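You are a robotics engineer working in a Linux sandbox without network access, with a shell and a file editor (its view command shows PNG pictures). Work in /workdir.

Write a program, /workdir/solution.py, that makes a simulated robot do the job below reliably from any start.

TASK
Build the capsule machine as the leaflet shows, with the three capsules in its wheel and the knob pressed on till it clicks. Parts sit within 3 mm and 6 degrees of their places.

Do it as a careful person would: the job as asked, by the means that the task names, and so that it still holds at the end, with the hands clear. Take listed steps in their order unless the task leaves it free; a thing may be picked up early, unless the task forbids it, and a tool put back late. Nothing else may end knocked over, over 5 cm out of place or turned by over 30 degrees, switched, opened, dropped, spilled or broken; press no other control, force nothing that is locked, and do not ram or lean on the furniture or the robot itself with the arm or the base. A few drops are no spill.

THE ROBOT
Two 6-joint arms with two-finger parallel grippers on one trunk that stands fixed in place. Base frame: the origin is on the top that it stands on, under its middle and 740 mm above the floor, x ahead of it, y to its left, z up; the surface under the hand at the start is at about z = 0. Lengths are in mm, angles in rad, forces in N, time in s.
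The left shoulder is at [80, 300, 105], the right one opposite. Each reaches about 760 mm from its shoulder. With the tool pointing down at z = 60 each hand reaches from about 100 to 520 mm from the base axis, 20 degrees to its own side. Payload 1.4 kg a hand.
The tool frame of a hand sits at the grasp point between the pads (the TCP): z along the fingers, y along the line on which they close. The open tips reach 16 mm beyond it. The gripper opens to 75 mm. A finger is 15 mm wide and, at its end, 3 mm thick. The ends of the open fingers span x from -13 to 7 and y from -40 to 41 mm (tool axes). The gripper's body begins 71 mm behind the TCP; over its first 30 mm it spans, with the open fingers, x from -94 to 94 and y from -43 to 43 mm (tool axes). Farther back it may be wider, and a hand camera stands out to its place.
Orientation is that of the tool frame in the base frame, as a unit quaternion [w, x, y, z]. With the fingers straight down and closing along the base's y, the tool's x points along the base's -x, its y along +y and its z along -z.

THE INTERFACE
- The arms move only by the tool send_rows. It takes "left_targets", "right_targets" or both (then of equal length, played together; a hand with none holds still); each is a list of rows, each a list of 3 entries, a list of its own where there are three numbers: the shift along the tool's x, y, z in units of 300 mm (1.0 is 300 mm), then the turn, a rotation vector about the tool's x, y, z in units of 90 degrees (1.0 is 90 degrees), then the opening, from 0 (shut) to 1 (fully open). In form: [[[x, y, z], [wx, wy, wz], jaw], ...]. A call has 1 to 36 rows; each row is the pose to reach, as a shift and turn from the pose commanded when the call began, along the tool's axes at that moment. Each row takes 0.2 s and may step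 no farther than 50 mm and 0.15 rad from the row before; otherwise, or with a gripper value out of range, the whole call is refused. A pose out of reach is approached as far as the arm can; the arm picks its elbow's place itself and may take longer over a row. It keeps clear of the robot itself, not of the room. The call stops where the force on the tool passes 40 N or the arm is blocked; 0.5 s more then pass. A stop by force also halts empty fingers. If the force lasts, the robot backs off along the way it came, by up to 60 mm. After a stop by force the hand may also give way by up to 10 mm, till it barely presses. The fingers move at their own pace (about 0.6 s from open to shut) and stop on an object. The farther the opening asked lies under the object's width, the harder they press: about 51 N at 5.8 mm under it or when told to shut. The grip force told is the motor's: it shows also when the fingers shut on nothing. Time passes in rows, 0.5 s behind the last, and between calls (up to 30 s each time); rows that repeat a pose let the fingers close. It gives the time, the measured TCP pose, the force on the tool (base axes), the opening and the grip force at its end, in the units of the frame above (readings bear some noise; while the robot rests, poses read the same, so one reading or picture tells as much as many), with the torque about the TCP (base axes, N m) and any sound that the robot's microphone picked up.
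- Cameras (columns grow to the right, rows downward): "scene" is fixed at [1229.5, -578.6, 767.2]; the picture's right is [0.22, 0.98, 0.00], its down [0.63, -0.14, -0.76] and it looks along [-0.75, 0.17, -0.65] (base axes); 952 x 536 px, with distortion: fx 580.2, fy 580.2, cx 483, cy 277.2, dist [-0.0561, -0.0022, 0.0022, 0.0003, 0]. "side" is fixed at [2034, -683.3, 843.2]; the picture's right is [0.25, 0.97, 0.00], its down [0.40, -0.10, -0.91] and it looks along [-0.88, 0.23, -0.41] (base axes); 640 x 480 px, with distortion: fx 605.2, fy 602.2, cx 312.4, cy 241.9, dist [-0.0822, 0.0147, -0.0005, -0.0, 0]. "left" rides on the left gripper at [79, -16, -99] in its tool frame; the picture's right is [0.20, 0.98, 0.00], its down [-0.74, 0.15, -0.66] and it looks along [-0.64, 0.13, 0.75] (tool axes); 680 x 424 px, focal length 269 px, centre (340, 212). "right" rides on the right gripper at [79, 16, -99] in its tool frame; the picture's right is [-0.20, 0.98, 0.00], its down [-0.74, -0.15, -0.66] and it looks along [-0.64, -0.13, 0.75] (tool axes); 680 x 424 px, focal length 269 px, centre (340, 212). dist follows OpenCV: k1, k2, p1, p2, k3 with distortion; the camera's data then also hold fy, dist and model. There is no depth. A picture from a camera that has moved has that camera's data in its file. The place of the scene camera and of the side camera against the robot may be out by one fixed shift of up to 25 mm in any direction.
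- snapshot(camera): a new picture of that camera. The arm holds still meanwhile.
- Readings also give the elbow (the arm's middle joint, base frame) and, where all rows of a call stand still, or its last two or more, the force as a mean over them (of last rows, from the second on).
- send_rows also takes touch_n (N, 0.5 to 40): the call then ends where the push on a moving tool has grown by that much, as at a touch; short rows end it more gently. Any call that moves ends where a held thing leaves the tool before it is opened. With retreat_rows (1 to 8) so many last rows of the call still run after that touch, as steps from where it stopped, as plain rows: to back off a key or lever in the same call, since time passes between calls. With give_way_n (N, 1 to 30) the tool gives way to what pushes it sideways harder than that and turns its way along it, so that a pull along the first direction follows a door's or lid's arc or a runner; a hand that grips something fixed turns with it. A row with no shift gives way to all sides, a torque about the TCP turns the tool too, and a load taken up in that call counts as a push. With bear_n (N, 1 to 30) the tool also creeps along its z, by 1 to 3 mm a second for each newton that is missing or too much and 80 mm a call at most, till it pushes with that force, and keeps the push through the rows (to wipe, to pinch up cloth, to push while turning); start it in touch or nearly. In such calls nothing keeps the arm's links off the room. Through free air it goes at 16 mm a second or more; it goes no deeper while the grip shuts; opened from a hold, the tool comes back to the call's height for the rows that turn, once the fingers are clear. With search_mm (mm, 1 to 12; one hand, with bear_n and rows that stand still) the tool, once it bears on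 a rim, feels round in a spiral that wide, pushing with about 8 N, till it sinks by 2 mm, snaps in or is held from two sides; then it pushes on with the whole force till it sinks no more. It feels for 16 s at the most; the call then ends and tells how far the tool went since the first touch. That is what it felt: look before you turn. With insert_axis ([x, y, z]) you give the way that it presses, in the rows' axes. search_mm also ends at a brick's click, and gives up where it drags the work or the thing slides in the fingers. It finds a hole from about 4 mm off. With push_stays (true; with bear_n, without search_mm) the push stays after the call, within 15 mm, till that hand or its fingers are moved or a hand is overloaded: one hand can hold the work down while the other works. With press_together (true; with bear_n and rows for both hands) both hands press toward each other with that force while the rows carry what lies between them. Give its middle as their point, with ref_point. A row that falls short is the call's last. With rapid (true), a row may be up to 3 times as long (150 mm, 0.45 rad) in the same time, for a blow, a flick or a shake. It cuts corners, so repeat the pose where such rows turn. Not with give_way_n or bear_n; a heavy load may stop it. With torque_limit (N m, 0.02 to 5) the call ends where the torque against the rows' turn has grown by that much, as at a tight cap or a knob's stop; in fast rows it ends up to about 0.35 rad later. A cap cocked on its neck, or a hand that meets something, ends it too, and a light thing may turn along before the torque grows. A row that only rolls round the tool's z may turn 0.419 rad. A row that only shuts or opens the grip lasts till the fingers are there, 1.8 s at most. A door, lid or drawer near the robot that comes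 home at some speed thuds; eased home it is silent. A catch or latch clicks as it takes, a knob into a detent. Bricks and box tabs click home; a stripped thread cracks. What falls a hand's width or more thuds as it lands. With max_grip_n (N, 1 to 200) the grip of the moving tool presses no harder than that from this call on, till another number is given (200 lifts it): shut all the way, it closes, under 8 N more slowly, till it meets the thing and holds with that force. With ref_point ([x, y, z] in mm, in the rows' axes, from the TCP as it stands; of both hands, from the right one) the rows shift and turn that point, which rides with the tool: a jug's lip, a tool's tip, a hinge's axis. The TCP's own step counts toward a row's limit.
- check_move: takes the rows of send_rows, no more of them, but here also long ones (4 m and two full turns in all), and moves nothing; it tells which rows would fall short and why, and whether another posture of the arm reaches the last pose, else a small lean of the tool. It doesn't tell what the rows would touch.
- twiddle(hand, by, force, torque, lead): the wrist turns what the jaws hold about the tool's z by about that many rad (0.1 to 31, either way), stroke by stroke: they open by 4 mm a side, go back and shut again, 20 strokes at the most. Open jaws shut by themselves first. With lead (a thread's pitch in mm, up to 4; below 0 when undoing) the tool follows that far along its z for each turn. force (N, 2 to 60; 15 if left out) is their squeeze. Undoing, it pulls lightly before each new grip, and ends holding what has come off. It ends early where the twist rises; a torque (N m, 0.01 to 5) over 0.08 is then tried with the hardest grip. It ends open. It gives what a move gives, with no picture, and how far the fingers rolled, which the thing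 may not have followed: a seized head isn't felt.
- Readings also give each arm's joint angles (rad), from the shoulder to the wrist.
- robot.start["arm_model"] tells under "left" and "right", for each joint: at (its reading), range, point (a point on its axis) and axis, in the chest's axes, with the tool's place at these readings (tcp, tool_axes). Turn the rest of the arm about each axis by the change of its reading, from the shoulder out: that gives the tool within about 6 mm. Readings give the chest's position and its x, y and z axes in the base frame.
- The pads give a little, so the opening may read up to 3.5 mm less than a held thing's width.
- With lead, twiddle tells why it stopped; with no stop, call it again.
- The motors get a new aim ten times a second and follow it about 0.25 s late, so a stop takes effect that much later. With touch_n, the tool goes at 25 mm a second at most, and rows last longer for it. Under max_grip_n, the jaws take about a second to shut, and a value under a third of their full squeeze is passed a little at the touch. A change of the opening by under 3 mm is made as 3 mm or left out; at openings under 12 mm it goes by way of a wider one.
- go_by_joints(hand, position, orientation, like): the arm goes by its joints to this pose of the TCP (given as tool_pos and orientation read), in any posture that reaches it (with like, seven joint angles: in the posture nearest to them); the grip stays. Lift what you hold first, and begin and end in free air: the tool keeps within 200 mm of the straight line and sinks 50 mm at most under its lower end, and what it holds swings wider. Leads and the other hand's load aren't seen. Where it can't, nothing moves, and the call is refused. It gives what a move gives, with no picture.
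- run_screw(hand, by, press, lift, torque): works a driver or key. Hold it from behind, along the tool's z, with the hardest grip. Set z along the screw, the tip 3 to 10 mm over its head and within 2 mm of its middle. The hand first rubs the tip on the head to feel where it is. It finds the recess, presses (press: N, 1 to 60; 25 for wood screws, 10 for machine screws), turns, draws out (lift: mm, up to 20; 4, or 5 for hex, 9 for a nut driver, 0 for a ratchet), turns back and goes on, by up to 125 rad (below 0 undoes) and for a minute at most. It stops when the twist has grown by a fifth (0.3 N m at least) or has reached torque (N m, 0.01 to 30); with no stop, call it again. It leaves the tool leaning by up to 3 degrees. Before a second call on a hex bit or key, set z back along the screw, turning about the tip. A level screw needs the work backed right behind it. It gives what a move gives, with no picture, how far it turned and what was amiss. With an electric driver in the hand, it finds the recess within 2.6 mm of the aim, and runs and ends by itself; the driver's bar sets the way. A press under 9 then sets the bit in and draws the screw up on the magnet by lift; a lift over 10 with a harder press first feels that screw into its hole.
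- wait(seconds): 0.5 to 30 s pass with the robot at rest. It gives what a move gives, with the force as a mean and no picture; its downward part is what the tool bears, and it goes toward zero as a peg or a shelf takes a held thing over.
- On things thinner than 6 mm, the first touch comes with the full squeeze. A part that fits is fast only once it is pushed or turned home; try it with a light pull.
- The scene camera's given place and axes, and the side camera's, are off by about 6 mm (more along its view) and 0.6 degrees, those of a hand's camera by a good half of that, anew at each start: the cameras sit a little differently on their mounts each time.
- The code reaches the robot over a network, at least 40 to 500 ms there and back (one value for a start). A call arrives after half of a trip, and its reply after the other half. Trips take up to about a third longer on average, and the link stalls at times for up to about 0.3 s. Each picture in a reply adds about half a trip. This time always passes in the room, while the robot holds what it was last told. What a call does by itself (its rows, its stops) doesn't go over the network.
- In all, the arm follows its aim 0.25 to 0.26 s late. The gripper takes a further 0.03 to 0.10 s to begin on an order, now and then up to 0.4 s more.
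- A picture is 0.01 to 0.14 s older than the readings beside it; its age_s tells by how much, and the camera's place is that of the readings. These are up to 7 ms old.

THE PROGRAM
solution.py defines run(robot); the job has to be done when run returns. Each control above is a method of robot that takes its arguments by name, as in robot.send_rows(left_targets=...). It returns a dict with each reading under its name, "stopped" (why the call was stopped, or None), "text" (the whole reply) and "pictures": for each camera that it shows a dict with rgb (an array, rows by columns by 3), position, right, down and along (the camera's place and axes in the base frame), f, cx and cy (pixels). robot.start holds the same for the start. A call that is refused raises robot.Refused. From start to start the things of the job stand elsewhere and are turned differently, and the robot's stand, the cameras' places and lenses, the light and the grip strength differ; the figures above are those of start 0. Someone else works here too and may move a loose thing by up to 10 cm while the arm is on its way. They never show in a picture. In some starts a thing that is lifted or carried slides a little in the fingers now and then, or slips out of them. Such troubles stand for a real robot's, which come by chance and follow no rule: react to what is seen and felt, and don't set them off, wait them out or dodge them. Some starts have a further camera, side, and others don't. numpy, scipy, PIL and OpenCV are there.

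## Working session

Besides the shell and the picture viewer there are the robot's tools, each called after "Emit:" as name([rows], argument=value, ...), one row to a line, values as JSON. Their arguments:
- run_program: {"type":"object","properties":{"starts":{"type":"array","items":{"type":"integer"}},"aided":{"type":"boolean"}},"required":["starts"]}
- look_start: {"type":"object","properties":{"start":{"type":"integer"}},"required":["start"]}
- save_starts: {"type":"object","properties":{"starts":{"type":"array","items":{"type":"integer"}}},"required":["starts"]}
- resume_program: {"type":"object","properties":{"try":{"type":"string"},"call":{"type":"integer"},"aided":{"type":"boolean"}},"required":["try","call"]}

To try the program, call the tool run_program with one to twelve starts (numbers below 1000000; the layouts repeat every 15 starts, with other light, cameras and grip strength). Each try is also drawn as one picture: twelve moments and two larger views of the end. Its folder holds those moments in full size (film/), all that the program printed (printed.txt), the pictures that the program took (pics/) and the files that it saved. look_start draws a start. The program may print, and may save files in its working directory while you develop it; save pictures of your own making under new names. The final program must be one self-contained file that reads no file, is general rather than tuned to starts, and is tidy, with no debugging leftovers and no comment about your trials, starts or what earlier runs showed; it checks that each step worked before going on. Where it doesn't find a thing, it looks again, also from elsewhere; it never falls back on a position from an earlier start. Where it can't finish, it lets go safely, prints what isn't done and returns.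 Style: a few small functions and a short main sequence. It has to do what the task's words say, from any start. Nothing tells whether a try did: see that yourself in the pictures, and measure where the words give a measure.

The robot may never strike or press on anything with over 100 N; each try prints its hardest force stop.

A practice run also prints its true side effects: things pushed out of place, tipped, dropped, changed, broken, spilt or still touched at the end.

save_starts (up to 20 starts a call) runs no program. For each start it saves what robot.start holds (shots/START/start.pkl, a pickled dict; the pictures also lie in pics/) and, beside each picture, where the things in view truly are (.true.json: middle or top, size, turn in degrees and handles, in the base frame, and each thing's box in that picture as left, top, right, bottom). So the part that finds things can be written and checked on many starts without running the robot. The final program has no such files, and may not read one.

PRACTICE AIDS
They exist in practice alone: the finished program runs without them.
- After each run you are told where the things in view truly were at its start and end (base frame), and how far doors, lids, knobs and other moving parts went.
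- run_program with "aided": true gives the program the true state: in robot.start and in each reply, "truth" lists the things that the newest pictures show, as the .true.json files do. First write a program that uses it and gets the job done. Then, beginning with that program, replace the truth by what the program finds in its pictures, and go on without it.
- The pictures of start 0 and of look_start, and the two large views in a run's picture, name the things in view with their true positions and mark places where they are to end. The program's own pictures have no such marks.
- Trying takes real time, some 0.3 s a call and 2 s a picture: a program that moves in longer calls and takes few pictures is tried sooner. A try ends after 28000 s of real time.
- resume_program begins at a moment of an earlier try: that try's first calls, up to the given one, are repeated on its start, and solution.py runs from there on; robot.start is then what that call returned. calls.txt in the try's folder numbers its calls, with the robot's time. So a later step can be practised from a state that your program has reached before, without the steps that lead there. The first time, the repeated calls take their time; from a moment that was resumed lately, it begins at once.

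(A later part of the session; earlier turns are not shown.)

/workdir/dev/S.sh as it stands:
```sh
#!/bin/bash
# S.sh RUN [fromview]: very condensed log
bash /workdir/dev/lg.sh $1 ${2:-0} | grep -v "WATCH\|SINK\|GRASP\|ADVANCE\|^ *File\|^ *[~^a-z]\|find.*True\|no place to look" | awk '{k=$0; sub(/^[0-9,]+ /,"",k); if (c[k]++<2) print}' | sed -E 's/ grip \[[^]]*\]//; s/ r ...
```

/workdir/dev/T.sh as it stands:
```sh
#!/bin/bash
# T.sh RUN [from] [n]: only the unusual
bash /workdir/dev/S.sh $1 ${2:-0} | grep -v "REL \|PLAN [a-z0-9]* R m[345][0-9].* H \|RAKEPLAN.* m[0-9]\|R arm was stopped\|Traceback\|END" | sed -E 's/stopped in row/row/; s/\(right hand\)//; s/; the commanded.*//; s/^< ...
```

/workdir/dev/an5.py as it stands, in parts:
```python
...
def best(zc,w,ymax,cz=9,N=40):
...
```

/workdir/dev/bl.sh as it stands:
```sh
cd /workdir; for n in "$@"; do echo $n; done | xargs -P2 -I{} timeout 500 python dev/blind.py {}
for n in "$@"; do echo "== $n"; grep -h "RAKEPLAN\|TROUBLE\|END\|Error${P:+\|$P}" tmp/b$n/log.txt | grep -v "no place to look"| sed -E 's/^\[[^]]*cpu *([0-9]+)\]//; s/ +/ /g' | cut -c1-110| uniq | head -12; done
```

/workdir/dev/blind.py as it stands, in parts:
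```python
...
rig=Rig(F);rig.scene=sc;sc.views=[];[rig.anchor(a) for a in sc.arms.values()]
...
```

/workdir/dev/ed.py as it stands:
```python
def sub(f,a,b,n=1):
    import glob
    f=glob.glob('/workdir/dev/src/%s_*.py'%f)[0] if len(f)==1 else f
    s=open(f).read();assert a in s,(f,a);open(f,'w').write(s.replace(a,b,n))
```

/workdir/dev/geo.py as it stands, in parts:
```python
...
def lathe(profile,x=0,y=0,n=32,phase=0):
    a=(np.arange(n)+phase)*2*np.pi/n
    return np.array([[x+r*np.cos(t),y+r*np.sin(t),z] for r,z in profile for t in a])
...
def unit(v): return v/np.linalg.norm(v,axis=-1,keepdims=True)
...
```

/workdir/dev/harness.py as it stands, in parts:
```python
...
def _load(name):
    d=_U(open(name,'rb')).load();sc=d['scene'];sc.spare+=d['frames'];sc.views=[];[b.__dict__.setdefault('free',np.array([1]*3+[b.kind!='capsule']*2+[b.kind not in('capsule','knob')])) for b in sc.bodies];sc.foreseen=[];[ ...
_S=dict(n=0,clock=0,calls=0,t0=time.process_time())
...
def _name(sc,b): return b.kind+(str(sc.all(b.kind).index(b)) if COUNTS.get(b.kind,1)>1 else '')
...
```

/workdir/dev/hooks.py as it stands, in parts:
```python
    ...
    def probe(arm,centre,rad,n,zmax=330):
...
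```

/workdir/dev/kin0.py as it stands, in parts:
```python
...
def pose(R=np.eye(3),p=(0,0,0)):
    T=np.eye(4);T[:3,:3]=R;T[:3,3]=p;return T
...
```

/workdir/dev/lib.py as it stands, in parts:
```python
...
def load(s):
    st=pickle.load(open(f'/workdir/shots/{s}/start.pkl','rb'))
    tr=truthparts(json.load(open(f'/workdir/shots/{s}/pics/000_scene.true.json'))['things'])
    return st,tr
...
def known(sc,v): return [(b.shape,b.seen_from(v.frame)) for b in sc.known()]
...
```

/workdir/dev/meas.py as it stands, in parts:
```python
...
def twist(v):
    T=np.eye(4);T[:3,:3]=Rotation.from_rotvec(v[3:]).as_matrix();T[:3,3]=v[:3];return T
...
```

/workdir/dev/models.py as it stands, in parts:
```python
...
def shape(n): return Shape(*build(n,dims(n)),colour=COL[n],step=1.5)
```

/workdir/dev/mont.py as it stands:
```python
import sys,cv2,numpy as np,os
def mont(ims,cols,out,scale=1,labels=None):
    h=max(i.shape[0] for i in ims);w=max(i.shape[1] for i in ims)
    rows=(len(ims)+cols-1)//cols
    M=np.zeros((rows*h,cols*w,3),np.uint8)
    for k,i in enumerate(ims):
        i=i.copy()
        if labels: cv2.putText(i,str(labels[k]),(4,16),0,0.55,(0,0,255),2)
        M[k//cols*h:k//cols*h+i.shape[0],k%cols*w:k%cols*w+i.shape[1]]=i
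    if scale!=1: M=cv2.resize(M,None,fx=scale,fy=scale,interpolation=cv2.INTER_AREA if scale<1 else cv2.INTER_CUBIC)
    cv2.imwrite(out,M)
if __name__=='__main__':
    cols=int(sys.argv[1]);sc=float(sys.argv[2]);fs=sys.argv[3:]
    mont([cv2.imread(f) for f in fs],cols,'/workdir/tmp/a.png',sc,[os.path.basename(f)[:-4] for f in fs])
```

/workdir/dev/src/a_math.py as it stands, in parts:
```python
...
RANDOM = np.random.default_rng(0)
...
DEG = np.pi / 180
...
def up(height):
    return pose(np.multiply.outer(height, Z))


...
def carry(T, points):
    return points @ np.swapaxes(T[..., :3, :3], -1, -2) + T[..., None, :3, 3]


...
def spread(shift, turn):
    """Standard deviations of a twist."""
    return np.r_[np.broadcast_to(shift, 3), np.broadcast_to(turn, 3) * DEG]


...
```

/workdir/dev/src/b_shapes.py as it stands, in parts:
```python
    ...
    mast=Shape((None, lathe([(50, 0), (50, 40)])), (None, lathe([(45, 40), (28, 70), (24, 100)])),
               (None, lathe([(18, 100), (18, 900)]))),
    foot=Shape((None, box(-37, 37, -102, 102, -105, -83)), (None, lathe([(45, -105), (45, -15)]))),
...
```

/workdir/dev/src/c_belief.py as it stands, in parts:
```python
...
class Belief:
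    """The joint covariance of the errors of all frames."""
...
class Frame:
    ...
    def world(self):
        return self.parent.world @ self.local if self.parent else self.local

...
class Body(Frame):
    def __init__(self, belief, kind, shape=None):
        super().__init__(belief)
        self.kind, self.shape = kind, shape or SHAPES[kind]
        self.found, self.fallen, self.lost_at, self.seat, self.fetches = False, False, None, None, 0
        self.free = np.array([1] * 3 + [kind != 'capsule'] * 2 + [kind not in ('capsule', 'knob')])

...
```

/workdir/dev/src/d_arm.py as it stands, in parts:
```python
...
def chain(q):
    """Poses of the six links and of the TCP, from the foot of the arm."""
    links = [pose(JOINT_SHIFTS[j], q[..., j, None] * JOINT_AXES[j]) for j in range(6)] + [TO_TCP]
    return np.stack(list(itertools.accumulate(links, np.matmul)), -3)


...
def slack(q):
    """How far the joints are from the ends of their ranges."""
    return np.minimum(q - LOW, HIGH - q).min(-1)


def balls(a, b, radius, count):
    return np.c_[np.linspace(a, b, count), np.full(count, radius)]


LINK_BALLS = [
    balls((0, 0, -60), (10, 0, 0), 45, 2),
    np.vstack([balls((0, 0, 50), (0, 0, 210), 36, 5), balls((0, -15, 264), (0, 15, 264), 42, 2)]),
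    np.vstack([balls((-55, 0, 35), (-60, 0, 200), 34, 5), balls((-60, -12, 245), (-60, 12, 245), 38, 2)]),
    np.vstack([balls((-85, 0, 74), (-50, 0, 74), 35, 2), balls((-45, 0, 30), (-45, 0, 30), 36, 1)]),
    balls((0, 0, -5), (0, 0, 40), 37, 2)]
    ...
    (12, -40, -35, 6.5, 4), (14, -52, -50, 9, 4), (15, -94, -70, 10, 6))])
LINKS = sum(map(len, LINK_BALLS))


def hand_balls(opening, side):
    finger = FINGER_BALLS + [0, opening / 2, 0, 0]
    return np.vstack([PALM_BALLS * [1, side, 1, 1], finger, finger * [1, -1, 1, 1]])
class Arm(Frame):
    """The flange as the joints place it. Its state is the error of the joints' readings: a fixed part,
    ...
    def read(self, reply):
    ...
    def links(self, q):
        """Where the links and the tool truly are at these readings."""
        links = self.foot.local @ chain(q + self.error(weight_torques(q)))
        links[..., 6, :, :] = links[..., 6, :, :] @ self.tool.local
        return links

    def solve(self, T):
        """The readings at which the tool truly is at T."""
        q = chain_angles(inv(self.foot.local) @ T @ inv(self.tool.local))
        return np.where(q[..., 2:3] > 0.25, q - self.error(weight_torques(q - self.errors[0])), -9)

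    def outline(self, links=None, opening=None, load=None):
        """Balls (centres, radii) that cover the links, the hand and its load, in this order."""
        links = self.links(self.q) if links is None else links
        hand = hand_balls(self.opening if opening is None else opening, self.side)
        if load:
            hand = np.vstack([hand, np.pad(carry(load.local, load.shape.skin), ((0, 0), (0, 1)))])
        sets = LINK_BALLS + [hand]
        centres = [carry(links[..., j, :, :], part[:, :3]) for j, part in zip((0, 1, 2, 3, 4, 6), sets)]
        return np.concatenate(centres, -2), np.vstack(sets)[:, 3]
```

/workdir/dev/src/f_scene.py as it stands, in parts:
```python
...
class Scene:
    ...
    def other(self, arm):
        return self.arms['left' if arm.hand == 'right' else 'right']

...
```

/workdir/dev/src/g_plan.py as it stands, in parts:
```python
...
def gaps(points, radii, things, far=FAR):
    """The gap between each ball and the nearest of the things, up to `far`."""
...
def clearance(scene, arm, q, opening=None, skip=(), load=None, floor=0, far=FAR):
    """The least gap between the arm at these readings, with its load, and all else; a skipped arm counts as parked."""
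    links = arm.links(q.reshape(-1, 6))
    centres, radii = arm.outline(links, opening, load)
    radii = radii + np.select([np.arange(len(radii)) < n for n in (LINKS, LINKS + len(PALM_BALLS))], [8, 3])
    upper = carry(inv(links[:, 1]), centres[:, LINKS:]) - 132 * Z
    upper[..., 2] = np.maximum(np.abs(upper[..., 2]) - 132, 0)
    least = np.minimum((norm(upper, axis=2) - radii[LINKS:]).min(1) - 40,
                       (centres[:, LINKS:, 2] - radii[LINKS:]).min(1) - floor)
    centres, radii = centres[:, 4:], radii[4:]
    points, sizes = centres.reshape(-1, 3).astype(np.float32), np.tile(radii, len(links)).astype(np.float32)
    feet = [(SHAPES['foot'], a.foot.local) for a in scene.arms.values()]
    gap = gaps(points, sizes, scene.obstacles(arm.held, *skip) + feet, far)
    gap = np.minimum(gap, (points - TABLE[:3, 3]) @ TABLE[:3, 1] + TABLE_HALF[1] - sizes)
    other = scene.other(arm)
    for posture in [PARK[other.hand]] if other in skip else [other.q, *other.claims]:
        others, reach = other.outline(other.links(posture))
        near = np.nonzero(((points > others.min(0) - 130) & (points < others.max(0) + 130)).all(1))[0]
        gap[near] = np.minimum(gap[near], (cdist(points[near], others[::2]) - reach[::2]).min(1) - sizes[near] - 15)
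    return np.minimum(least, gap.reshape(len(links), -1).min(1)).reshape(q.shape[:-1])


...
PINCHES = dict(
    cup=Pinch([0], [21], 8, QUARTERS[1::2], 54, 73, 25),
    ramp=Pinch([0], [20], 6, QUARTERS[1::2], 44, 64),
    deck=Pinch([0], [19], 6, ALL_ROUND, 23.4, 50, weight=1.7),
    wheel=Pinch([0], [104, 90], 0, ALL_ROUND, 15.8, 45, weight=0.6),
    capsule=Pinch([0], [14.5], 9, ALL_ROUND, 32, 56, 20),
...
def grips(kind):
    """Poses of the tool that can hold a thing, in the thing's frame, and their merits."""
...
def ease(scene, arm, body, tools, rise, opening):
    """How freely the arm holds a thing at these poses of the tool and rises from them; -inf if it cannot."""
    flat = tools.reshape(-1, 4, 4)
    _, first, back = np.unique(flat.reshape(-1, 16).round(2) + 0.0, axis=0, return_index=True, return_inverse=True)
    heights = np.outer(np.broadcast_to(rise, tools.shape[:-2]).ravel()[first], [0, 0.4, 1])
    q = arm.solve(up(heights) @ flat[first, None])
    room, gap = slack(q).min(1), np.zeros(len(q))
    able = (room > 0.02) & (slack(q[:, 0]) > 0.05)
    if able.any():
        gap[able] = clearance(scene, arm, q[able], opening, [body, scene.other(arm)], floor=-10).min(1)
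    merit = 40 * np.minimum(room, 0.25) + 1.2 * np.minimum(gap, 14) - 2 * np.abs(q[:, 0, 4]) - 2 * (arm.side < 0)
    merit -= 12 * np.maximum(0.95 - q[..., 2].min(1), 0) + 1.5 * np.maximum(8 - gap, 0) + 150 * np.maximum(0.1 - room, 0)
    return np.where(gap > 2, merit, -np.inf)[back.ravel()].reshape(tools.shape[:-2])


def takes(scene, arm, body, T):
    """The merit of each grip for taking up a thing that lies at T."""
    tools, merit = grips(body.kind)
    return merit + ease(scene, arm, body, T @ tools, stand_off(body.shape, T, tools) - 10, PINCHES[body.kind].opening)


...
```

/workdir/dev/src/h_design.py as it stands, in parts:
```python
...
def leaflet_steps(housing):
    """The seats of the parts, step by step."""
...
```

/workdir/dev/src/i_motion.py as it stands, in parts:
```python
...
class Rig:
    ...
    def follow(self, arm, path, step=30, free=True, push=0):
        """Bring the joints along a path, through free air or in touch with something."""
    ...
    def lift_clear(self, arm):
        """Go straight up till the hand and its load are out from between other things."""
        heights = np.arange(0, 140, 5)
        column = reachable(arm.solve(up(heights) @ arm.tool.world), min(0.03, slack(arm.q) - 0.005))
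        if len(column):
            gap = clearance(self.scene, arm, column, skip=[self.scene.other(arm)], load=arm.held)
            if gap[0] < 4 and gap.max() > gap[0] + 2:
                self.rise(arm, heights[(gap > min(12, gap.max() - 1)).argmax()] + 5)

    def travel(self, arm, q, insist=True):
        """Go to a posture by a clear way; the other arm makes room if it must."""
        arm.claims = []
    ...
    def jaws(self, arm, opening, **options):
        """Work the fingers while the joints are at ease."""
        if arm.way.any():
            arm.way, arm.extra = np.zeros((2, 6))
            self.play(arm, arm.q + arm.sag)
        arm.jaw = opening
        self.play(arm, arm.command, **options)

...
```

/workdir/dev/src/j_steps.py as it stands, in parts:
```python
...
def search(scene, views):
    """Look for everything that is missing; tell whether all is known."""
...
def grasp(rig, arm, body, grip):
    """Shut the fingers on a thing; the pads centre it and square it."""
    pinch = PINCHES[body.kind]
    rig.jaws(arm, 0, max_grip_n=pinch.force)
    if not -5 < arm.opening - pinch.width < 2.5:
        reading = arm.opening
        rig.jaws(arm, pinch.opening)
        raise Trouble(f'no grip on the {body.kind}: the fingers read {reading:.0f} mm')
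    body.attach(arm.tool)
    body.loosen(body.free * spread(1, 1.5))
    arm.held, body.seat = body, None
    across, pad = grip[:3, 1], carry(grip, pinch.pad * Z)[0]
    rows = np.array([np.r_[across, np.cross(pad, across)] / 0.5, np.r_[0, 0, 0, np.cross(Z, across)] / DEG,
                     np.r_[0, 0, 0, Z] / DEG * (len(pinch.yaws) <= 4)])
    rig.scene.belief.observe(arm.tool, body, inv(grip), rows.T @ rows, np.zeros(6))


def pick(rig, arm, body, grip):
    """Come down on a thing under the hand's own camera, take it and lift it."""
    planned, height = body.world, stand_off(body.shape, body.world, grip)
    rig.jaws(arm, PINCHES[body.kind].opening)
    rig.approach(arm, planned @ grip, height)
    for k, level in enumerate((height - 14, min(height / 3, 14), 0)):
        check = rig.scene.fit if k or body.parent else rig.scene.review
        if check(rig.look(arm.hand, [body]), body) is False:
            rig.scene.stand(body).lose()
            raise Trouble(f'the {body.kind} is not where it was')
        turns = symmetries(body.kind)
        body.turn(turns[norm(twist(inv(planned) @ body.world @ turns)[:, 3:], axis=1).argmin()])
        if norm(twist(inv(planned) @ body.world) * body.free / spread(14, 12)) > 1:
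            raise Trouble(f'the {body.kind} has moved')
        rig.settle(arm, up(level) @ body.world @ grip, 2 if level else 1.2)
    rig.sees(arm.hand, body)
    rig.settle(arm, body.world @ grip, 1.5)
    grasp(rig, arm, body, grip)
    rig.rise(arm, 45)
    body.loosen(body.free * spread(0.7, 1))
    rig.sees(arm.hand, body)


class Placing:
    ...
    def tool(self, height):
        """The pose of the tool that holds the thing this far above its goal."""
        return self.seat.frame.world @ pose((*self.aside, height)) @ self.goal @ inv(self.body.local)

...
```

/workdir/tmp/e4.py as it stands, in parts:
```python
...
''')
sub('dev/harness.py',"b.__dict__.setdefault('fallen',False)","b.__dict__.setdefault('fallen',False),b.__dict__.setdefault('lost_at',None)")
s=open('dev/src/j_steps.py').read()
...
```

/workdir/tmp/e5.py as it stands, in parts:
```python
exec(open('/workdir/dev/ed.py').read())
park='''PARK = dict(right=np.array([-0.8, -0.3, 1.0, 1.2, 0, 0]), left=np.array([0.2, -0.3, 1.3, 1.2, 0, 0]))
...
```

Emit:
run_program(starts=[66], aided=true)

```text
start 66: the program ran to its end; ended at 70 s after 631 calls; force stops 0; side effects: none; picture: runs/027_start66/film.png
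truly, at the start (base frame, mm): machine housing middle [408.0, -230.0, 54.0], turned 140.0 degrees; capsule ramp middle [340.0, -41.0, 20.0], turned 151.0 degrees; catch cup middle [207.0, 82.0, 14.0], turned -138.0 degrees; deck plate middle [502.0, -441.0, 14.0], turned 133.0 degrees; dosing wheel middle [648.0, -659.0, 59.0], turned -91.0 degrees; prize capsule middle [729.0, -432.0, 15.0], turned 101.0 degrees; prize capsule middle [463.0, -568.0, 15.0], turned -141.0 degrees; prize capsule middle [549.0, -587.0, 15.0], turned -113.0 degrees; grooved post middle [261.0, -22.0, 47.0], turned 143.0 degrees; window pane middle [253.0, -92.0, 52.0], turned 140.0 degrees; grooved post middle [90.0, 13.0, 47.0], turned 133.0 degrees; window pane middle [221.0, -130.0, 52.0], turned 140.0 degrees; grooved post middle [35.0, -149.0, 47.0], turned 141.0 degrees; window pane middle [188.0, -169.0, 52.0], turned 140.0 degrees; grooved post middle [135.0, 46.0, 47.0], turned 120.0 degrees; window pane middle [156.0, -207.0, 52.0], turned 140.0 degrees
truly, at the end (base frame, mm): machine housing middle [408.0, -230.0, 54.0], turned 140.0 degrees; capsule ramp middle [340.0, -41.0, 20.0], turned 151.0 degrees; catch cup middle [207.0, 82.0, 14.0], turned -138.0 degrees; deck plate middle [502.0, -441.0, 14.0], turned 133.0 degrees; dosing wheel middle [648.0, -659.0, 59.0], turned -91.0 degrees; prize capsule middle [729.0, -432.0, 15.0], turned 101.0 degrees; prize capsule middle [463.0, -568.0, 15.0], turned -141.0 degrees; prize capsule middle [549.0, -587.0, 15.0], turned -113.0 degrees; grooved post middle [261.0, -22.0, 47.0], turned 143.0 degrees; window pane middle [253.0, -92.0, 52.0], turned 140.0 degrees; grooved post middle [90.0, 13.0, 47.0], turned 133.0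 degrees; window pane middle [221.0, -130.0, 52.0], turned 140.0 degrees; grooved post middle [35.0, -149.0, 47.0], turned 141.0 degrees; window pane middle [188.0, -169.0, 52.0], turned 140.0 degrees; grooved post middle [135.0, 46.0, 47.0], turned 120.0 degrees; window pane middle [156.0, -207.0, 52.0], turned 140.0 degrees
```

```bash
cd /workdir && : > dev/hooks.py; cat > tmp/p5.py <<'EOF'
exec(open('/workdir/dev/lib.py').read())
import re,collections
D=pickle.load(open('runs/027_start66/probe.pkl','rb'))
print([t for *_,t in D if 'body' in t][0][:400])
print(collections.Counter((h,(re.findall(r'row \d+: ([^;]*)',t) or [t[:25]])[0]) for h,p,o,t in D))
EOF
python tmp/p5.py
```

```text
right hand would fall short: row 20, 21, 22, 23, 24, 25, 26, 27, 28, 29, 30, 31, 32, 33, 34, 35, 36 (row 20: the arm would meet the robot's body; short by 4.0 mm and 0.035 rad; no clear posture reaches the last pose from here)
Counter({('right', "the arm would meet the robot's body"): 305, ('right', 'every row is in reach'): 150, ('left', 'every row is in reach'): 81, ('left', "the arm would meet the robot's body"): 49, ('left', 'the arm would meet the other arm'): 30, ('right', 'joint 4 at its end (1 is at the shoulder)'): 3, ('right', 'joint 4, 6 at its end (1 is at the shoulder)'): 1, ('right', 'joint 6 at its end (1 is at the shoulder)'): 1})
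```

```bash
cd /workdir && cat > tmp/p5.py <<'EOF'
exec(open('/workdir/dev/lib.py').read())
import re,collections
from scipy.optimize import least_squares
D=pickle.load(open('runs/027_start66/probe.pkl','rb'))
A={h:Arm(Belief(),h) for h in('right','left')}
hit,free,oth=[],[],[]
for h,p,o,t in D:
    m=re.search(r'\(row (\d+): ([^;]*); short by ([\d.]+)',t);L=A[h].links(p)
    if not m: free+=list(L[9::2]);continue
    k=int(m[1])-1;st=norm(L[k,6,:3,3]-L[k-1,6,:3,3]);u=k-float(m[3])/st
    free+=list(L[9:max(int(u)-1,9):2]);q=np.array([np.interp(u,np.arange(36),c) for c in p.T])
    if 'body' in m[2]: hit.append(A[h].links(q))
    if 'other' in m[2]: oth.append((q,o))
hit,free=np.array(hit),np.array(free)
im=np.full((500,1000,3),255,np.uint8)
for L in hit:
    a,b=L[6,:3,3],L[5,:3,3];b=a+(b-a)*.5
    for f in (lambda p:(int(250-p[1]*.9-100),int(250-p[0]*.9)),lambda p:(int(650-p[1]*.9),int(480-p[2]*.9))):
        cv2.line(im,f(a),f(b),(190,190,190),1);cv2.circle(im,f(a),2,(0,0,255) if a[2]<150 else (255,0,0),-1)
cv2.circle(im,(150,250),16,0);cv2.circle(im,(420,196),40,0);cv2.line(im,(650,0),(650,480),0);cv2.circle(im,(920,385),40,0)
cv2.imwrite('tmp/a.png',im)
EOF
python tmp/p5.py
```

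```text
(no output)
```

View /workdir/tmp/a.png

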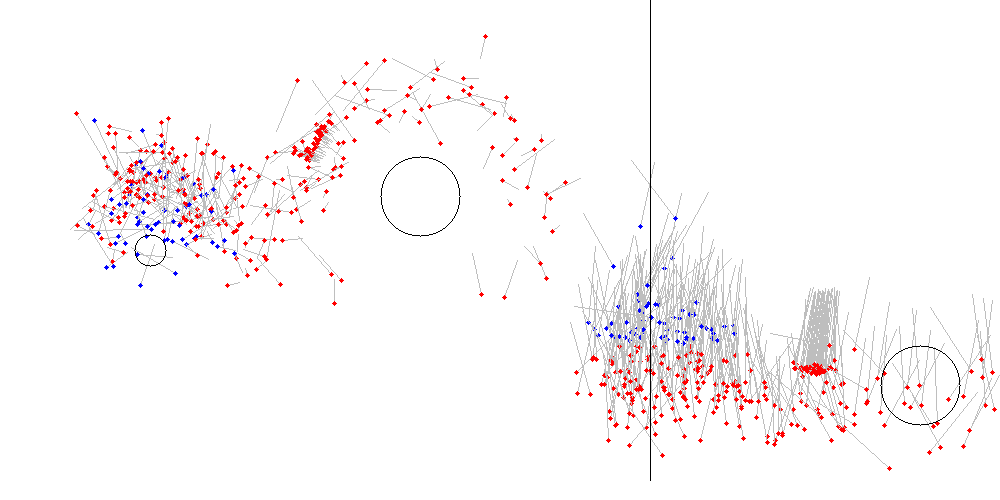

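```bash
cd /workdir && sed -i '/^im=np.full/,$d' tmp/p5.py && cat > tmp/p6.py <<'EOF'
exec(open('/workdir/tmp/p5.py').read())
a=A['right']
ex=[[105,-38,139,71,17,67],[123,-19,109,70,17,58],[123,-18,109,73,25,61],[121,-20,109,70,18,56],[119,-22,109,65,15,55]]
hit=np.concatenate([hit[hit[:,0,1,3]<0],a.links(np.array(ex)*DEG)]);free=free[free[:,0,1,3]<0][::2]
for nm,sel in(('mast',norm(hit[:,6,:2,3],axis=1)<150),('base',norm(hit[:,6,:2,3]-[60,-300],axis=1)<175)):
    H=hit[sel];C,R=a.outline(H,45);cen=np.array([0,0]) if nm=='mast' else np.array([60,-300])
    print(nm,len(H))
    for top in (40,70,100,130,160,200):
      for rr in (0,40,70):
        side=norm(C[:,LINKS-5:,:2]-cen,axis=2)-rr;hh=C[:,LINKS-5:,2]-top;d=np.where((side>0)&(hh>0),np.hypot(side,hh),np.maximum(side,hh))-R[LINKS-5:]
        m=d.min(1);print('  top',top,'r',rr,np.percentile(m,[10,50,90]).round(),end='')
      print()
EOF
python tmp/p6.py
```

```text
mast 189
  top 40 r 0 [ 66. 100. 136.]  top 40 r 40 [ 39.  79. 128.]  top 40 r 70 [ 28.  64. 121.]
  top 70 r 0 [ 51.  79. 114.]  top 70 r 40 [19. 56. 99.]  top 70 r 70 [ 2. 41. 93.]
  top 100 r 0 [37. 59. 95.]  top 100 r 40 [ 7. 35. 72.]  top 100 r 70 [-14.  18.  63.]
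  top 130 r 0 [22. 43. 73.]  top 130 r 40 [-6. 16. 50.]  top 130 r 70 [-24.  -1.  39.]
  top 160 r 0 [12. 30. 60.]  top 160 r 40 [-19.   0.  28.]  top 160 r 70 [-37. -18.  15.]
  top 200 r 0 [-0. 17. 49.]  top 200 r 40 [-32. -14.  12.]  top 200 r 70 [-53. -34.  -9.]
base 121
  top 40 r 0 [ 89. 125. 130.]  top 40 r 40 [ 54. 100. 119.]  top 40 r 70 [28. 74. 96.]
  top 70 r 0 [ 83.  99. 107.]  top 70 r 40 [44. 80. 97.]  top 70 r 70 [15. 59. 78.]
  top 100 r 0 [67. 71. 92.]  top 100 r 40 [36. 64. 70.]  top 100 r 70 [ 8. 48. 62.]
  top 130 r 0 [40. 48. 85.]  top 130 r 40 [25. 37. 48.]  top 130 r 70 [-0. 33. 39.]
  top 160 r 0 [14. 30. 82.]  top 160 r 40 [ 4.  9. 44.]  top 160 r 70 [-9.  7. 16.]
  top 200 r 0 [ 1. 21. 81.]  top 200 r 40 [-33. -14.  41.]  top 200 r 70 [-35. -29.  11.]
```

```bash
cd /workdir && sed -i '/^for nm,sel/,$d' tmp/p6.py && cat > tmp/p7.py <<'EOF'
exec(open('/workdir/tmp/p6.py').read())
free=free[(norm(free[:,6,:2,3],axis=1)<220)|(norm(free[:,6,:2,3]-[60,-300],axis=1)<200)][::2]
NB=5
def parts(x,L):
    B=x[:4*NB].reshape(NB,4);C=carry(L[:,6],B[:,:3]);o=x[4*NB:]
    def cap(a,b,r):
        a,b=np.array(a),np.array(b);t=np.clip((C-a)@(b-a)/((b-a)@(b-a)),0,1);return norm(C-a-t[...,None]*(b-a),axis=2)-r-B[:,3]
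    return np.stack([cap([o[0],0,-100],[o[0],0,o[1]],o[2]),cap([o[3],-300,-100],[o[3],-300,o[4]],50),cap([o[5],0,100],[o[6],0,600],o[7]),cap([o[8],0,o[9]],[o[10],-300,o[9]],o[11])],-1)
def res(x): return np.r_[parts(x,hit).min((1,2)),np.minimum(parts(x,free).min((1,2)),0),(x-x0)*.02]
x0=np.array([-44,0,-166,50,-44,0,-90,50,0,0,-10,20,0,0,-80,40,79,16,-99,20, 0,105,60,60,105,-20,-100,20,0,105,60,-40.]);best=None;R=np.random.default_rng(0)
for k in range(14):
    r=least_squares(res,(x0 if k<8 else best.x)+R.normal(0,12,len(x0)),loss='soft_l1',f_scale=2,max_nfev=60)
    if best is None or r.cost<best.cost: best=r
x=best.x;print(best.cost,x[:4*NB].reshape(NB,4).round().tolist(),x[4*NB:].round());P=parts(x,hit)
print(np.percentile(P.min((1,2)),[0,5,25,50,75,95,100]).round(1),np.sort(parts(x,free).min((1,2)))[:5]);print(collections.Counter(divmod(int(p.argmin()),4) for p in P))
EOF
time python tmp/p7.py
```

```text
2011.1488017175623 [[-69.0, 41.0, -65.0, 48.0], [-38.0, -24.0, -75.0, 80.0], [-7.0, 25.0, -10.0, 46.0], [-3.0, 55.0, -57.0, 32.0], [85.0, 17.0, -101.0, 33.0]] [  -0.   75.   19.   56.  100.   -3. -197.    4.  -22.  109.   76.  -42.]
[-22.1  -8.1  -2.1   0.    2.6  14.5  47.4] [-6.53 -5.94 -4.1  -3.95 -3.68]
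Counter({(4, 1): 71, (0, 2): 54, (1, 2): 37, (1, 1): 26, (2, 2): 24, (4, 2): 23, (2, 0): 18, (3, 2): 14, (2, 1): 9, (0, 0): 6, (3, 1): 6, (1, 3): 5, (1, 0): 4, (0, 3): 4, (0, 1): 4, (2, 3): 3, (3, 0): 2})
real	0m49.808s
user	0m49.591s
sys	0m0.146s
```

```bash
cd /workdir && cat > tmp/p7.py <<'EOF'
exec(open('/workdir/tmp/p6.py').read())
sel=lambda L:(norm(L[:,6,:2,3],axis=1)<170)&(norm(L[:,6,:2,3]-[60,-300],axis=1)>190)
H,F=hit[sel(hit)],free[sel(free)]
(CH,R),(CF,_)=a.outline(H,45),a.outline(F,45)
grp=np.r_[[0]*16,[1]*5,[2]*20,[3]*7,[4]*(len(R)-48)]
def parts(x,C):
    def cap(a,b,r):
        a,b=np.array(a),np.array(b);t=np.clip((C-a)@(b-a)/((b-a)@(b-a)),0,1);return norm(C-a-t[...,None]*(b-a),axis=2)-r-R-np.r_[x[:4],0][grp]
    o=x[4:];return np.stack([cap([o[0],0,-100],[o[0],0,o[1]],o[2]),cap([o[3],o[6],100],[o[4],o[7],400],o[5])],-1)
def res(x): return np.r_[parts(x,CH).min((1,2)),np.minimum(parts(x,CF).min((1,2)),0),(x-x0)*.02]
x0=np.array([0,0,0,0, 0,70,60, 0,-100,50,0,0.]);best=None;Rn=np.random.default_rng(0)
for k in range(5):
    r=least_squares(res,x0+Rn.normal(0,12,len(x0)),loss='soft_l1',f_scale=2,max_nfev=40)
    if best is None or r.cost<best.cost: best=r
x=best.x;P=parts(x,CH);print(len(H),best.cost,x.round());m=P.min((1,2))
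print(np.percentile(m,[0,5,25,50,75,95,100]).round(1),np.sort(parts(x,CF).min((1,2)))[:5]);K=[divmod(int(p.argmin()),2) for p in P]
for k,n in collections.Counter(K).most_common(10): print(k,n,carry(inv(H[0,6]),CH[0,k[0]][None])[0].round(),np.percentile([v for v,kk in zip(m,K) if kk==k],[0,50,100]).round())
EOF
time python tmp/p7.py
```

```text
181 1642.9231189949396 [   0.  -21.  -11.   -7.   -7.  107.   40.   63. -102.    0.    1.  -54.]
[-11.6  -7.1  -2.6   0.5   4.5  18.9  78.8] [-11.96  -8.58  -7.06  -6.33  -4.25]
(79, 1) 17 [-84.  32. -70.] [-6. -1. 48.]
(47, 1) 15 [  81.   15. -102.] [-4.  2. 19.]
(78, 1) 11 [-66.  32. -70.] [-5.  1. 16.]
(73, 1) 9 [-43.  32. -50.] [-4. -1. 20.]
(16, 1) 9 [ -80.  -77. -166.] [-4.  2. 23.]
(111, 1) 8 [-84. -32. -70.] [-3.  0.  6.]
(70, 1) 8 [  5.  32. -50.] [-4.  2.  8.]
(23, 1) 7 [-82.  11. -85.] [-3.  2. 12.]
(47, 0) 6 [  81.   15. -102.] [-9. -2.  6.]
(48, 0) 6 [ 5. 24. 14.] [-7.  2. 28.]
real	0m50.119s
user	0m49.952s
sys	0m0.134s
```

```bash
cd /workdir && python - <<'EOF'
import cv2,numpy as np
a=cv2.imread('start0/pics/000_scene.png')[0:260,520:800];b=cv2.imread('start0/pics/000_side.png')[0:260,260:500]
cv2.imwrite('tmp/a.png',cv2.resize(np.hstack([a,b]),None,fx=1.8,fy=1.8,interpolation=cv2.INTER_CUBIC))
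EOF
```

```text
(no output)
```

View /workdir/tmp/a.png

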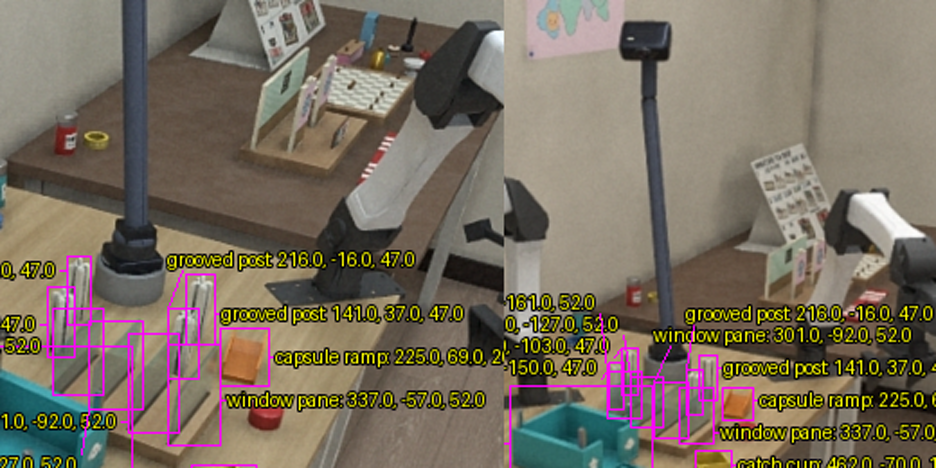

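```bash
cd /workdir && cat > tmp/p7.py <<'EOF'
exec(open('/workdir/tmp/p5.py').read())
allL=np.concatenate([hit,free]);Cs=[]
for h,s in(('right',-1),('left',1)):
    L=allL[allL[:,0,1,3]*s>0];C,R=A[h].outline(L,45);Cs.append(np.c_[C[:,14:].reshape(-1,3),np.tile(R[14:],len(L)),np.full(C[:,14:,0].size,s)])
C=np.vstack(Cs)
for nm,cen,B,S in(('mast',[0,0],range(-120,121,30),C),('base',[60,-300],range(-150,151,50),C[C[:,4]<0])):
    print(nm,list(B));d=norm(S[:,:2]-cen,axis=1);b=np.arctan2(S[:,1]-cen[1],S[:,0]-cen[0])/DEG
    for z in range(40,400,30):
        r=d-np.sqrt(np.maximum(S[:,3]**2-np.maximum(abs(S[:,2]-z)-15,0)**2,0));ok=abs(S[:,2]-z)<15+S[:,3]
        print(z,*['%4.0f'%r[ok&(abs(b-x)<=B.step/2)].min(initial=999) for x in B])
EOF
python tmp/p7.py
```

```text
mast [-120, -90, -60, -30, 0, 30, 60, 90, 120]
40  115   73   61   51   52   54  120  999  153
70   81   52   42   30   36   36   27   82   39
100   45   23   24   26   15   17   27   27   41
130   19   15    0    2    0    5   12   15   25
160   15    1  -12   -4   -9   -4   -5   -2    2
190  -14  -18  -12   -6  -19   -7  -15   -6   -3
220  -20  -23  -15  -13  -19  -10  -31  -18  -14
250  -23  -24  -16  -23  -21  -21  -31  -21  -22
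280  -19  -29  -20  -26  -28  -22  -26  -22  -21
310  -23  -33  -24  -26  -31  -24  -18  -29  -10
340  -28  -30  -24  -31  -28  -26  -24  -29  -14
370  -28  -26  -33  -31  -27  -27  -25  -24  -14
base [-150, -100, -50, 0, 50, 100, 150]
40  104  106   65   52   75  120  108
70   94   84   65   67   80   75   76
100   88   72   62   59   64   67   70
130   75   55   45   41   47   45   46
160   53    5    3    2    1   -1   17
190   13   -3  -10   -8   -3  -15    8
220   12    4  -10   -8   -9  -15   -9
250   15   17   30    3  -15  -17  -17
280   41   12   -1   -1  -14  -18  -18
310   -6   -6   -3   -3   -7  -15  -15
340  -16  -17  -17  -16   -9   -9   -6
370  -25  -22  -20  -26  -23  -14  -23
```

```bash
cd /workdir && cat > tmp/p7.py <<'EOF'
exec(open('/workdir/tmp/p6.py').read())
free=free[(norm(free[:,6,:2,3],axis=1)<220)|(norm(free[:,6,:2,3]-[60,-300],axis=1)<200)][::2]
def parts(x,L):
    B=np.array([[x[k],s*x[k+1],x[k+2],x[k+3]] for k in(0,4,8) for s in(-1,0,1)]+[x[12:16]]);C=carry(L[:,6],B[:,:3]);o=x[16:]
    def cap(a,b,r,C=C):
        a,b=np.array(a),np.array(b);t=np.clip((C-a)@(b-a)/((b-a)@(b-a)),0,1);return norm(C-a-t[...,None]*(b-a),axis=2)-r-B[:,3]
    return np.stack([cap([0,0,-100],[0,0,o[0]],o[1]),cap([o[2],-300,-100],[o[2],-300,o[3]],o[4]),cap([o[5],0,100],[o[6],0,600],20),cap([0,0,o[7]],[0,0,o[8]],o[9],carry(inv(L[:,1]),C))],-1)
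def res(x): return np.r_[parts(x,hit).min((1,2)),np.minimum(parts(x,free).min((1,2)),0),(x-x0)*.02]
x0=np.array([-44,10,-166,30,-44,30,-75,60,-5,20,-10,30,79,16,-99,30, 30,50,60,60,50,0,-190,-10,20,45.]);best=None;R=np.random.default_rng(0)
for k in range(12):
    r=least_squares(res,(x0 if k<6 else best.x)+R.normal(0,8,len(x0)),loss='soft_l1',f_scale=2,max_nfev=50)
    if best is None or r.cost<best.cost: best=r
x=best.x;print(best.cost,x[:16].reshape(4,4).round().tolist(),x[16:].round());P=parts(x,hit)
print(np.percentile(P.min((1,2)),[0,5,25,50,75,95,100]).round(1),np.sort(parts(x,free).min((1,2)))[:5],P.min((1,2))[-5:]);print(collections.Counter(divmod(int(p.argmin()),4) for p in P),[divmod(int(p.argmin()),4) for p in P[-5:]])
EOF
time python tmp/p7.py
```

```text
1857.427531416368 [[-46.0, 0.0, -216.0, 26.0], [-77.0, 47.0, -67.0, 26.0], [-10.0, 39.0, -34.0, 33.0], [84.0, 17.0, -110.0, 21.0]] [  29.   57.   48.   71.   74.   -5. -195.    5.   53.   37.]
[-15.6  -7.1  -2.2  -0.1   2.3  14.9  31.4] [-11.98  -5.74  -1.75  -1.12  -0.29] [-4.23 -7.35 -7.13 -7.03 -9.07]
Counter({(9, 3): 74, (5, 2): 50, (8, 2): 47, (9, 2): 25, (6, 1): 24, (3, 2): 21, (4, 2): 16, (8, 1): 12, (8, 0): 11, (7, 2): 5, (6, 3): 5, (6, 2): 4, (6, 0): 3, (2, 2): 3, (5, 1): 3, (9, 1): 3, (3, 0): 1, (7, 1): 1, (5, 0): 1, (8, 3): 1}) [(6, 1), (5, 2), (5, 2), (5, 2), (5, 2)]
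real	0m59.999s
user	0m59.806s
sys	0m0.147s
```

```bash
cd /workdir && bash dev/T.sh 026_start69 0 16 | cut -c1-150; grep -B7 -m1 "TROUBLE no clear way" <(sed -n '/PLAN post/,$p' runs/026_start69/log.txt | tac | sed '/RELEASE/q' | tac) | cut -c1-150 | sed -E 's/ t *[0-9]+ cpu *[0-9]+//' | head -3;  grep "move r" runs/026_start69/log.txt | tail -22 | head -6| cut -c1-150 | sed -E 's/ t *[0-9]+ cpu *[0-9]+//'
```

```text
1,2 find leaflet False 
1,2 find leaflet False 
9,25 find capsule2 False 
10,26 PLAN cup R m37 tilt 8 to table 416 -96 0 0 0 -150
34,115 PLAN ramp R m24 tilt 8 to table 363 -43 0 0 0 -150
96,325 PLAN wheel R m41 tilt 88 to table 633 -624 0 0 0 90
117,397 PLAN capsule2 R m28 tilt 16 to H -34 0 120 0 0 180
182,642 said ['right hand out of reach, approached as far as the arm can: row 9 (row 9: the arm woul
182,644 ! R arm is held up
209,750 TROUBLE no clear way for the R arm
209,750 TROUBLE no clear way for the R arm
[209 c746]    fit v209 lid True q0.81 n263 s0.2 | -0.0 -0.0 -0.0 -0.0 0.0 -0.0
[209 c746]    fit v209 housing True q0.66 n193 s0.8 | -0.0 0.0 -0.0 -0.0 -0.0 -0.0
[209 c746]    fit v209 lid True q0.81 n263 s0.2 | -0.0 -0.0 -0.0 -0.0 0.0 -0.0
[199 c709]    move r 13 to [ 28. -81.  54.] miss [-1.4 -3.5 -0.2] [-0.1 -0.4  0.4  0.4 -0.4 -0.4] F [ 0. -0.  1.] open 44.3
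[199 c710]    move r 4 to [ 28. -81.  54.] miss [-0.3 -0.4 -1.9] [ 0.1  0.1  0.3 -0.4 -0.   0.1] F [ 0. -1.  0.] open 44.3
[199 c711]    move r 2 to [ 28. -81.  54.] miss [ 0.3  0.4 -0.9] [-0.1  0.1  0.1 -0.2 -0.   0.1] F [-1. -0. -2.] open 44.3
[200 c715]    move r 45 to [ 28. -81.  98.] miss [-0.8 -0.9 -0.8] [ 0.1  0.1  0.1  0.  -0.1 -0.1] F [ 0.  1. -3.] open 21.4
[201 c718]    move r 428 to [ 291. -410.  174.] miss [ 1.3  1.9 -0.6] [ 0.4  0.1  0.1 -0.2 -0.2  0.1] F [-1.  2. -2.] open 21.4
[203 c723]    move r 3 to [ 291. -411.  169.] miss [1.6 0.  0.1] [ 0.3  0.3 -0.2 -0.1  0.1  0.1] F [ 1. -0.  1.] open 21.4
```

```bash
cd /workdir && cat > tmp/p2.py <<'EOF'
exec(open('/workdir/dev/lib.py').read())
f=sorted(glob.glob('runs/026_start69/c7[45]*.pkl'));print(f)
sc=_load(f[0])['scene'];steps=leaflet_steps(sc.housing);a=sc.arms['right']
def near(q):
    C,R=a.outline(a.links(q),None,a.held);return sorted((round(float((g:=gaps(C[4:].astype(np.float32),R[4:],[(x.shape,x.world)])).min())),_name(sc,x),int(g.argmin())+4) for x in sc.known() if x is not a.held)[:2]
print((a.q/DEG).round(),a.tool.world[:3,3].round(),clearance(sc,a,a.q),near(a.q))
EOF
python tmp/p2.py; grep -v " fit \|fingers" runs/026_start69/log.txt | sed -n '/c74[0-9]/,/c756/p' | cut -c1-130 | sed -E 's/ t *[0-9]+ cpu *[0-9]+//' | head -14
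```

```text
['runs/026_start69/c745.pkl', 'runs/026_start69/c753.pkl', 'runs/026_start69/c758.pkl']
[-39.  -7. 105.  83.  -6.  97.] [ 293. -411.  163.] 4.920928955078125 [(5, 'post3', 87), (24, 'leaflet', 24)]
[207 c740] view left
[207 c740]  WATCH post 0.8 -1.0 1.7 -0.1 0.0 -0.1 | m28 TRUE 0.1 0.5 0.0 yaw 1.0
[207 c741]    move r 0 to [ 292. -410.  134.] miss [ 0.5 -0.2  0.1] [ 0.   0.  -0.  -0.1 -0.1  0. ] F [ 0. -2.  2.] o
[207 c744]    move r 29 to [ 292. -411.  164.] miss [ 1.8 -0.7 -0.9] [ 0.1  0.1  0.2 -0.6 -0.1 -0. ] F [-2.  2. -1.] 
[207 c744]  RELEASE post -0.0 -0.0 0.0 0.0 0.0 0.0 | m28 TRUE 0.1 0.5 0.0 yaw 1.0
[208 c745] view right
[208 c745] ADVANCE pane
[209 c746] view scene
[209 c746] PLAN pane3 right merit 35 tilt 48 grip [-20.   0.  66.] to housing -68.0 0.0 80.0 0.0 0.0 90.0
[209 c750]    move l 578 to [344. 354. 359.] miss [ 0.5 -1.1  1. ] [-0.5  0.5 -0.9  0.6 -0.4 -0.2] F [ 0. -0. -3.] op
[209 c750] TROUBLE no clear way for the right arm
[209 c750] TROUBLE no clear way for the right arm
[209 c751]    move r 3 to [ 291. -410.  166.] miss [-0.6 -0.2 -2.2] [-0.1  0.   0.5 -0.3 -0.  -0. ] F [-2.  1. -2.] o
[209 c752]    move l 30 to [342. 354. 391.] miss [2.5 1.8 0.3] [ 0.3  0.1  0.3 -0.7  0.   0. ] F [-1.  2. -3.] open 7
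```

```bash
cd /workdir && cat > tmp/e6.py <<'EOF'
exec(open('/workdir/dev/ed.py').read())
sub('b','''               (None, lathe([(18, 100), (18, 900)]))),''','''               *[(None, lathe([(26, z), (26, z + 50)], 24 - 0.38 * z)) for z in range(100, 650, 50)]),''')
sub('d','''LINKS = sum(map(len, LINK_BALLS))
''','''LINKS = sum(map(len, LINK_BALLS))
ENVELOPE = np.array([[-77, 47, -67, 26], [-77, -47, -67, 26], [-10, 39, -34, 33], [-10, -39, -34, 33], [84, 17, -110, 21]])
TRUNK = np.vstack([balls((0, 0, 0), (0, 0, 30), 57, 2), balls((-5, 0, 100), (-195, 0, 600), 22, 18)] + [
    part for y in (-300, 300) for part in (balls((48, y, 0), (48, y, 71), 74, 3), balls((60, y, 110), (60, y, 135), 40, 2))])
''')
sub('d','''    def outline(self''','''    def trunk_gap(self, q):
        """The gap between the hand and the robot's body, as the robot's own safeguard reckons it."""
        centres = carry(self.home @ chain(q)[..., 6, :, :], ENVELOPE[:, :3] * [1, self.side, 1])
        return (norm(centres[..., None, :] - TRUNK[:, :3], axis=-1) - ENVELOPE[:, 3:] - TRUNK[:, 3]).min((-1, -2))

    def outline(self''')
sub('g','''    return np.minimum(least, gap.reshape(len(links), -1).min(1)).reshape(q.shape[:-1])
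''','''    return np.minimum(np.minimum(least, gap.reshape(len(links), -1).min(1)).reshape(q.shape[:-1]), arm.trunk_gap(q) + 2)


def way_out(scene, arm):
    """A short straight way, as steep as can be, on which the hand gets clear without coming nearer to anything."""
    ways, lengths = unit(RANDOM.normal(0, 1, (150, 3)) + Z), np.arange(0, 90, 6)
    q = arm.solve(pose(ways[:, None] * lengths[:, None]) @ arm.tool.world)
    gap = clearance(scene, arm, q, skip=[scene.other(arm)], load=arm.held)
    free = np.cumprod((slack(q) > min(0.03, slack(arm.q) - 0.005)) & (gap > min(gap[0, 0] - 1, 3)), axis=1) > 0
    worth = np.minimum(gap, 20) + 60 * np.minimum(slack(q), 0.1) + 4 * ways[:, 2:] - 0.03 * lengths
    k, end = np.unravel_index(np.where(free, worth, -np.inf).argmax(), worth.shape)
    return q[k, :end + 1]
''')
sub('g','''    heights = np.outer(np.broadcast_to(rise, tools.shape[:-2]).ravel()[first], [0, 0.4, 1])
    q = arm.solve(up(heights) @ flat[first, None])
''','''    heights = np.outer(np.broadcast_to(rise, tools.shape[:-2]).ravel()[first], [0, 0.4, 1, 1]) + [0, 0, 0, 40]
    q, higher = np.split(arm.solve(up(heights) @ flat[first, None]), [3], axis=1)
''')
sub('g','''    return np.where(gap > 2, merit''','''    merit -= np.clip(2 - 30 * slack(higher[:, 0]), 0, 5)
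    return np.where(gap > 2, merit''')
sub('i','''        """Go straight up till the hand and its load are out from between other things."""
''','''        """Bring the hand and its load out from between other things, straight up if the arm can."""
        skip = [self.scene.other(arm)]
''')
sub('i',"column, skip=[self.scene.other(arm)], load","column, skip=skip, load")
sub('i','''.argmax()] + 5)
''','''.argmax()] + 5)
        if (0 if arm.held else -15) < clearance(self.scene, arm, arm.q, skip=skip, load=arm.held) < 8:
            self.follow(arm, way_out(self.scene, arm), 10, free=False)
''')
sub('c',"        self.free = np","        self.tried = []\n        self.free = np")
sub('dev/harness.py',"b.__dict__.setdefault('fallen',False),","b.__dict__.setdefault('fallen',False),b.__dict__.setdefault('tried',[]),")
sub('g','''    """The merit of each grip for taking up a thing that lies at T."""
    tools, merit = grips(body.kind)
''','''    """The merit of each grip for taking up a thing that lies at T; one that was tried there before counts less."""
    tools, merit = grips(body.kind)
    for tried in body.tried:
        merit = merit - 10 * np.exp(-norm(twist(inv(tried) @ T @ tools) / spread(40, 30), axis=1) ** 2)
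''')
sub('j','''    rig.jaws(arm, PINCHES[body.kind].opening)
    rig.approach''','''    body.tried.append(planned @ grip)
    rig.jaws(arm, PINCHES[body.kind].opening)
    rig.approach''')
sub('j',"arm.held, body.seat = body, None","arm.held, body.seat, body.tried = body, None, []")
EOF
python tmp/e6.py; grep -n "^def lathe" dev/src/*.py; (E=1 bash dev/bl.sh 0 1 2 33 4 5 6 7 8 9 10 11 12 13 14 2>&1 | grep -v "RAKEPLAN.*merit" | tr '\n' ' ' > tmp/bl.txt &) ; for s in 63 71; do echo == $s; bash dev/T.sh 026_start$s 0 24 | cut -c1-120; done
```

```text
dev/src/b_shapes.py:9:def lathe(profile, x=0, y=0, sides=24):
== 63
17,56 ! R arm is held up
29,98 ! cup does not sit in its place
155,565 said ['the R forearm leant on something, up to 19 N', 'row 12 : the a
174,653 ! left arm is held up
200,747 PLAN pane3 left m37 tilt 56 to H 0 -68 108 0 0 180
220,821 ! pane does not sit in its place
263,979 PLAN pane3 R m28 tilt 32 to rack 0 75 10 0 0 0
264,984 ! pane is not where it was
267,994 find pane3 False 
268,996 find pane3 False 
269,998 TROUBLE no grip brings the pane to its place
274,1013 PLAN pane3 R m27 tilt 32 to rack 0 75 10 0 0 0
275,1018 ! pane is not where it was
287,1057 TROUBLE no grip brings the pane to its place
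== 71
10,27 PLAN cup R m27 tilt 32 to H 0 -107 6.0 0 0 0
11,32 ! cup has moved
12,38 PLAN cup R m27 tilt 32 to H 0 -107 6.0 0 0 0
76,270 PLAN wheel R m44 tilt 88 to table 491 -519 0 0 0 0
92,325 PLAN wheel R m44 tilt 88 to table 491 -519 0 0 0 0
108,374 PLAN wheel R m44 tilt 87 to table 491 -519 0 0 0 0
122,413 PLAN wheel R m44 tilt 88 to table 491 -519 0 0 0 0
138,460 PLAN wheel R m44 tilt 88 to table 491 -519 0 0 0 0
152,500 PLAN wheel R m44 tilt 88 to table 491 -519 0 0 0 0
168,550 PLAN wheel R m44 tilt 88 to table 491 -519 0 0 0 0
184,603 PLAN wheel R m44 tilt 88 to table 491 -519 0 0 0 0
198,643 PLAN wheel R m44 tilt 88 to table 491 -519 0 0 0 0
214,691 PLAN wheel R m44 tilt 88 to table 491 -519 0 0 0 0
228,740 PLAN wheel R m44 tilt 88 to table 491 -519 0 0 0 0
246,800 PLAN wheel R m44 tilt 88 to table 491 -519 0 0 0 0
262,850 PLAN wheel R m44 tilt 88 to table 491 -519 0 0 0 0
294,954 PLAN wheel R m44 tilt 88 to table 491 -519 0 0 0 0
310,1004 PLAN wheel R m44 tilt 88 to table 491 -519 0 0 0 0
326,1057 PLAN wheel R m44 tilt 88 to table 491 -519 0 0 0 0
356,1157 PLAN wheel R m44 tilt 88 to table 491 -519 0 0 0 0
372,1211 PLAN wheel R m44 tilt 88 to table 491 -519 0 0 0 0
404,1314 PLAN wheel R m44 tilt 88 to table 491 -519 0 0 0 0
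420,1372 PLAN wheel R m44 tilt 89 to table 491 -519 0 0 0 0
436,1429 PLAN wheel R m44 tilt 88 to table 491 -519 0 0 0 0
```

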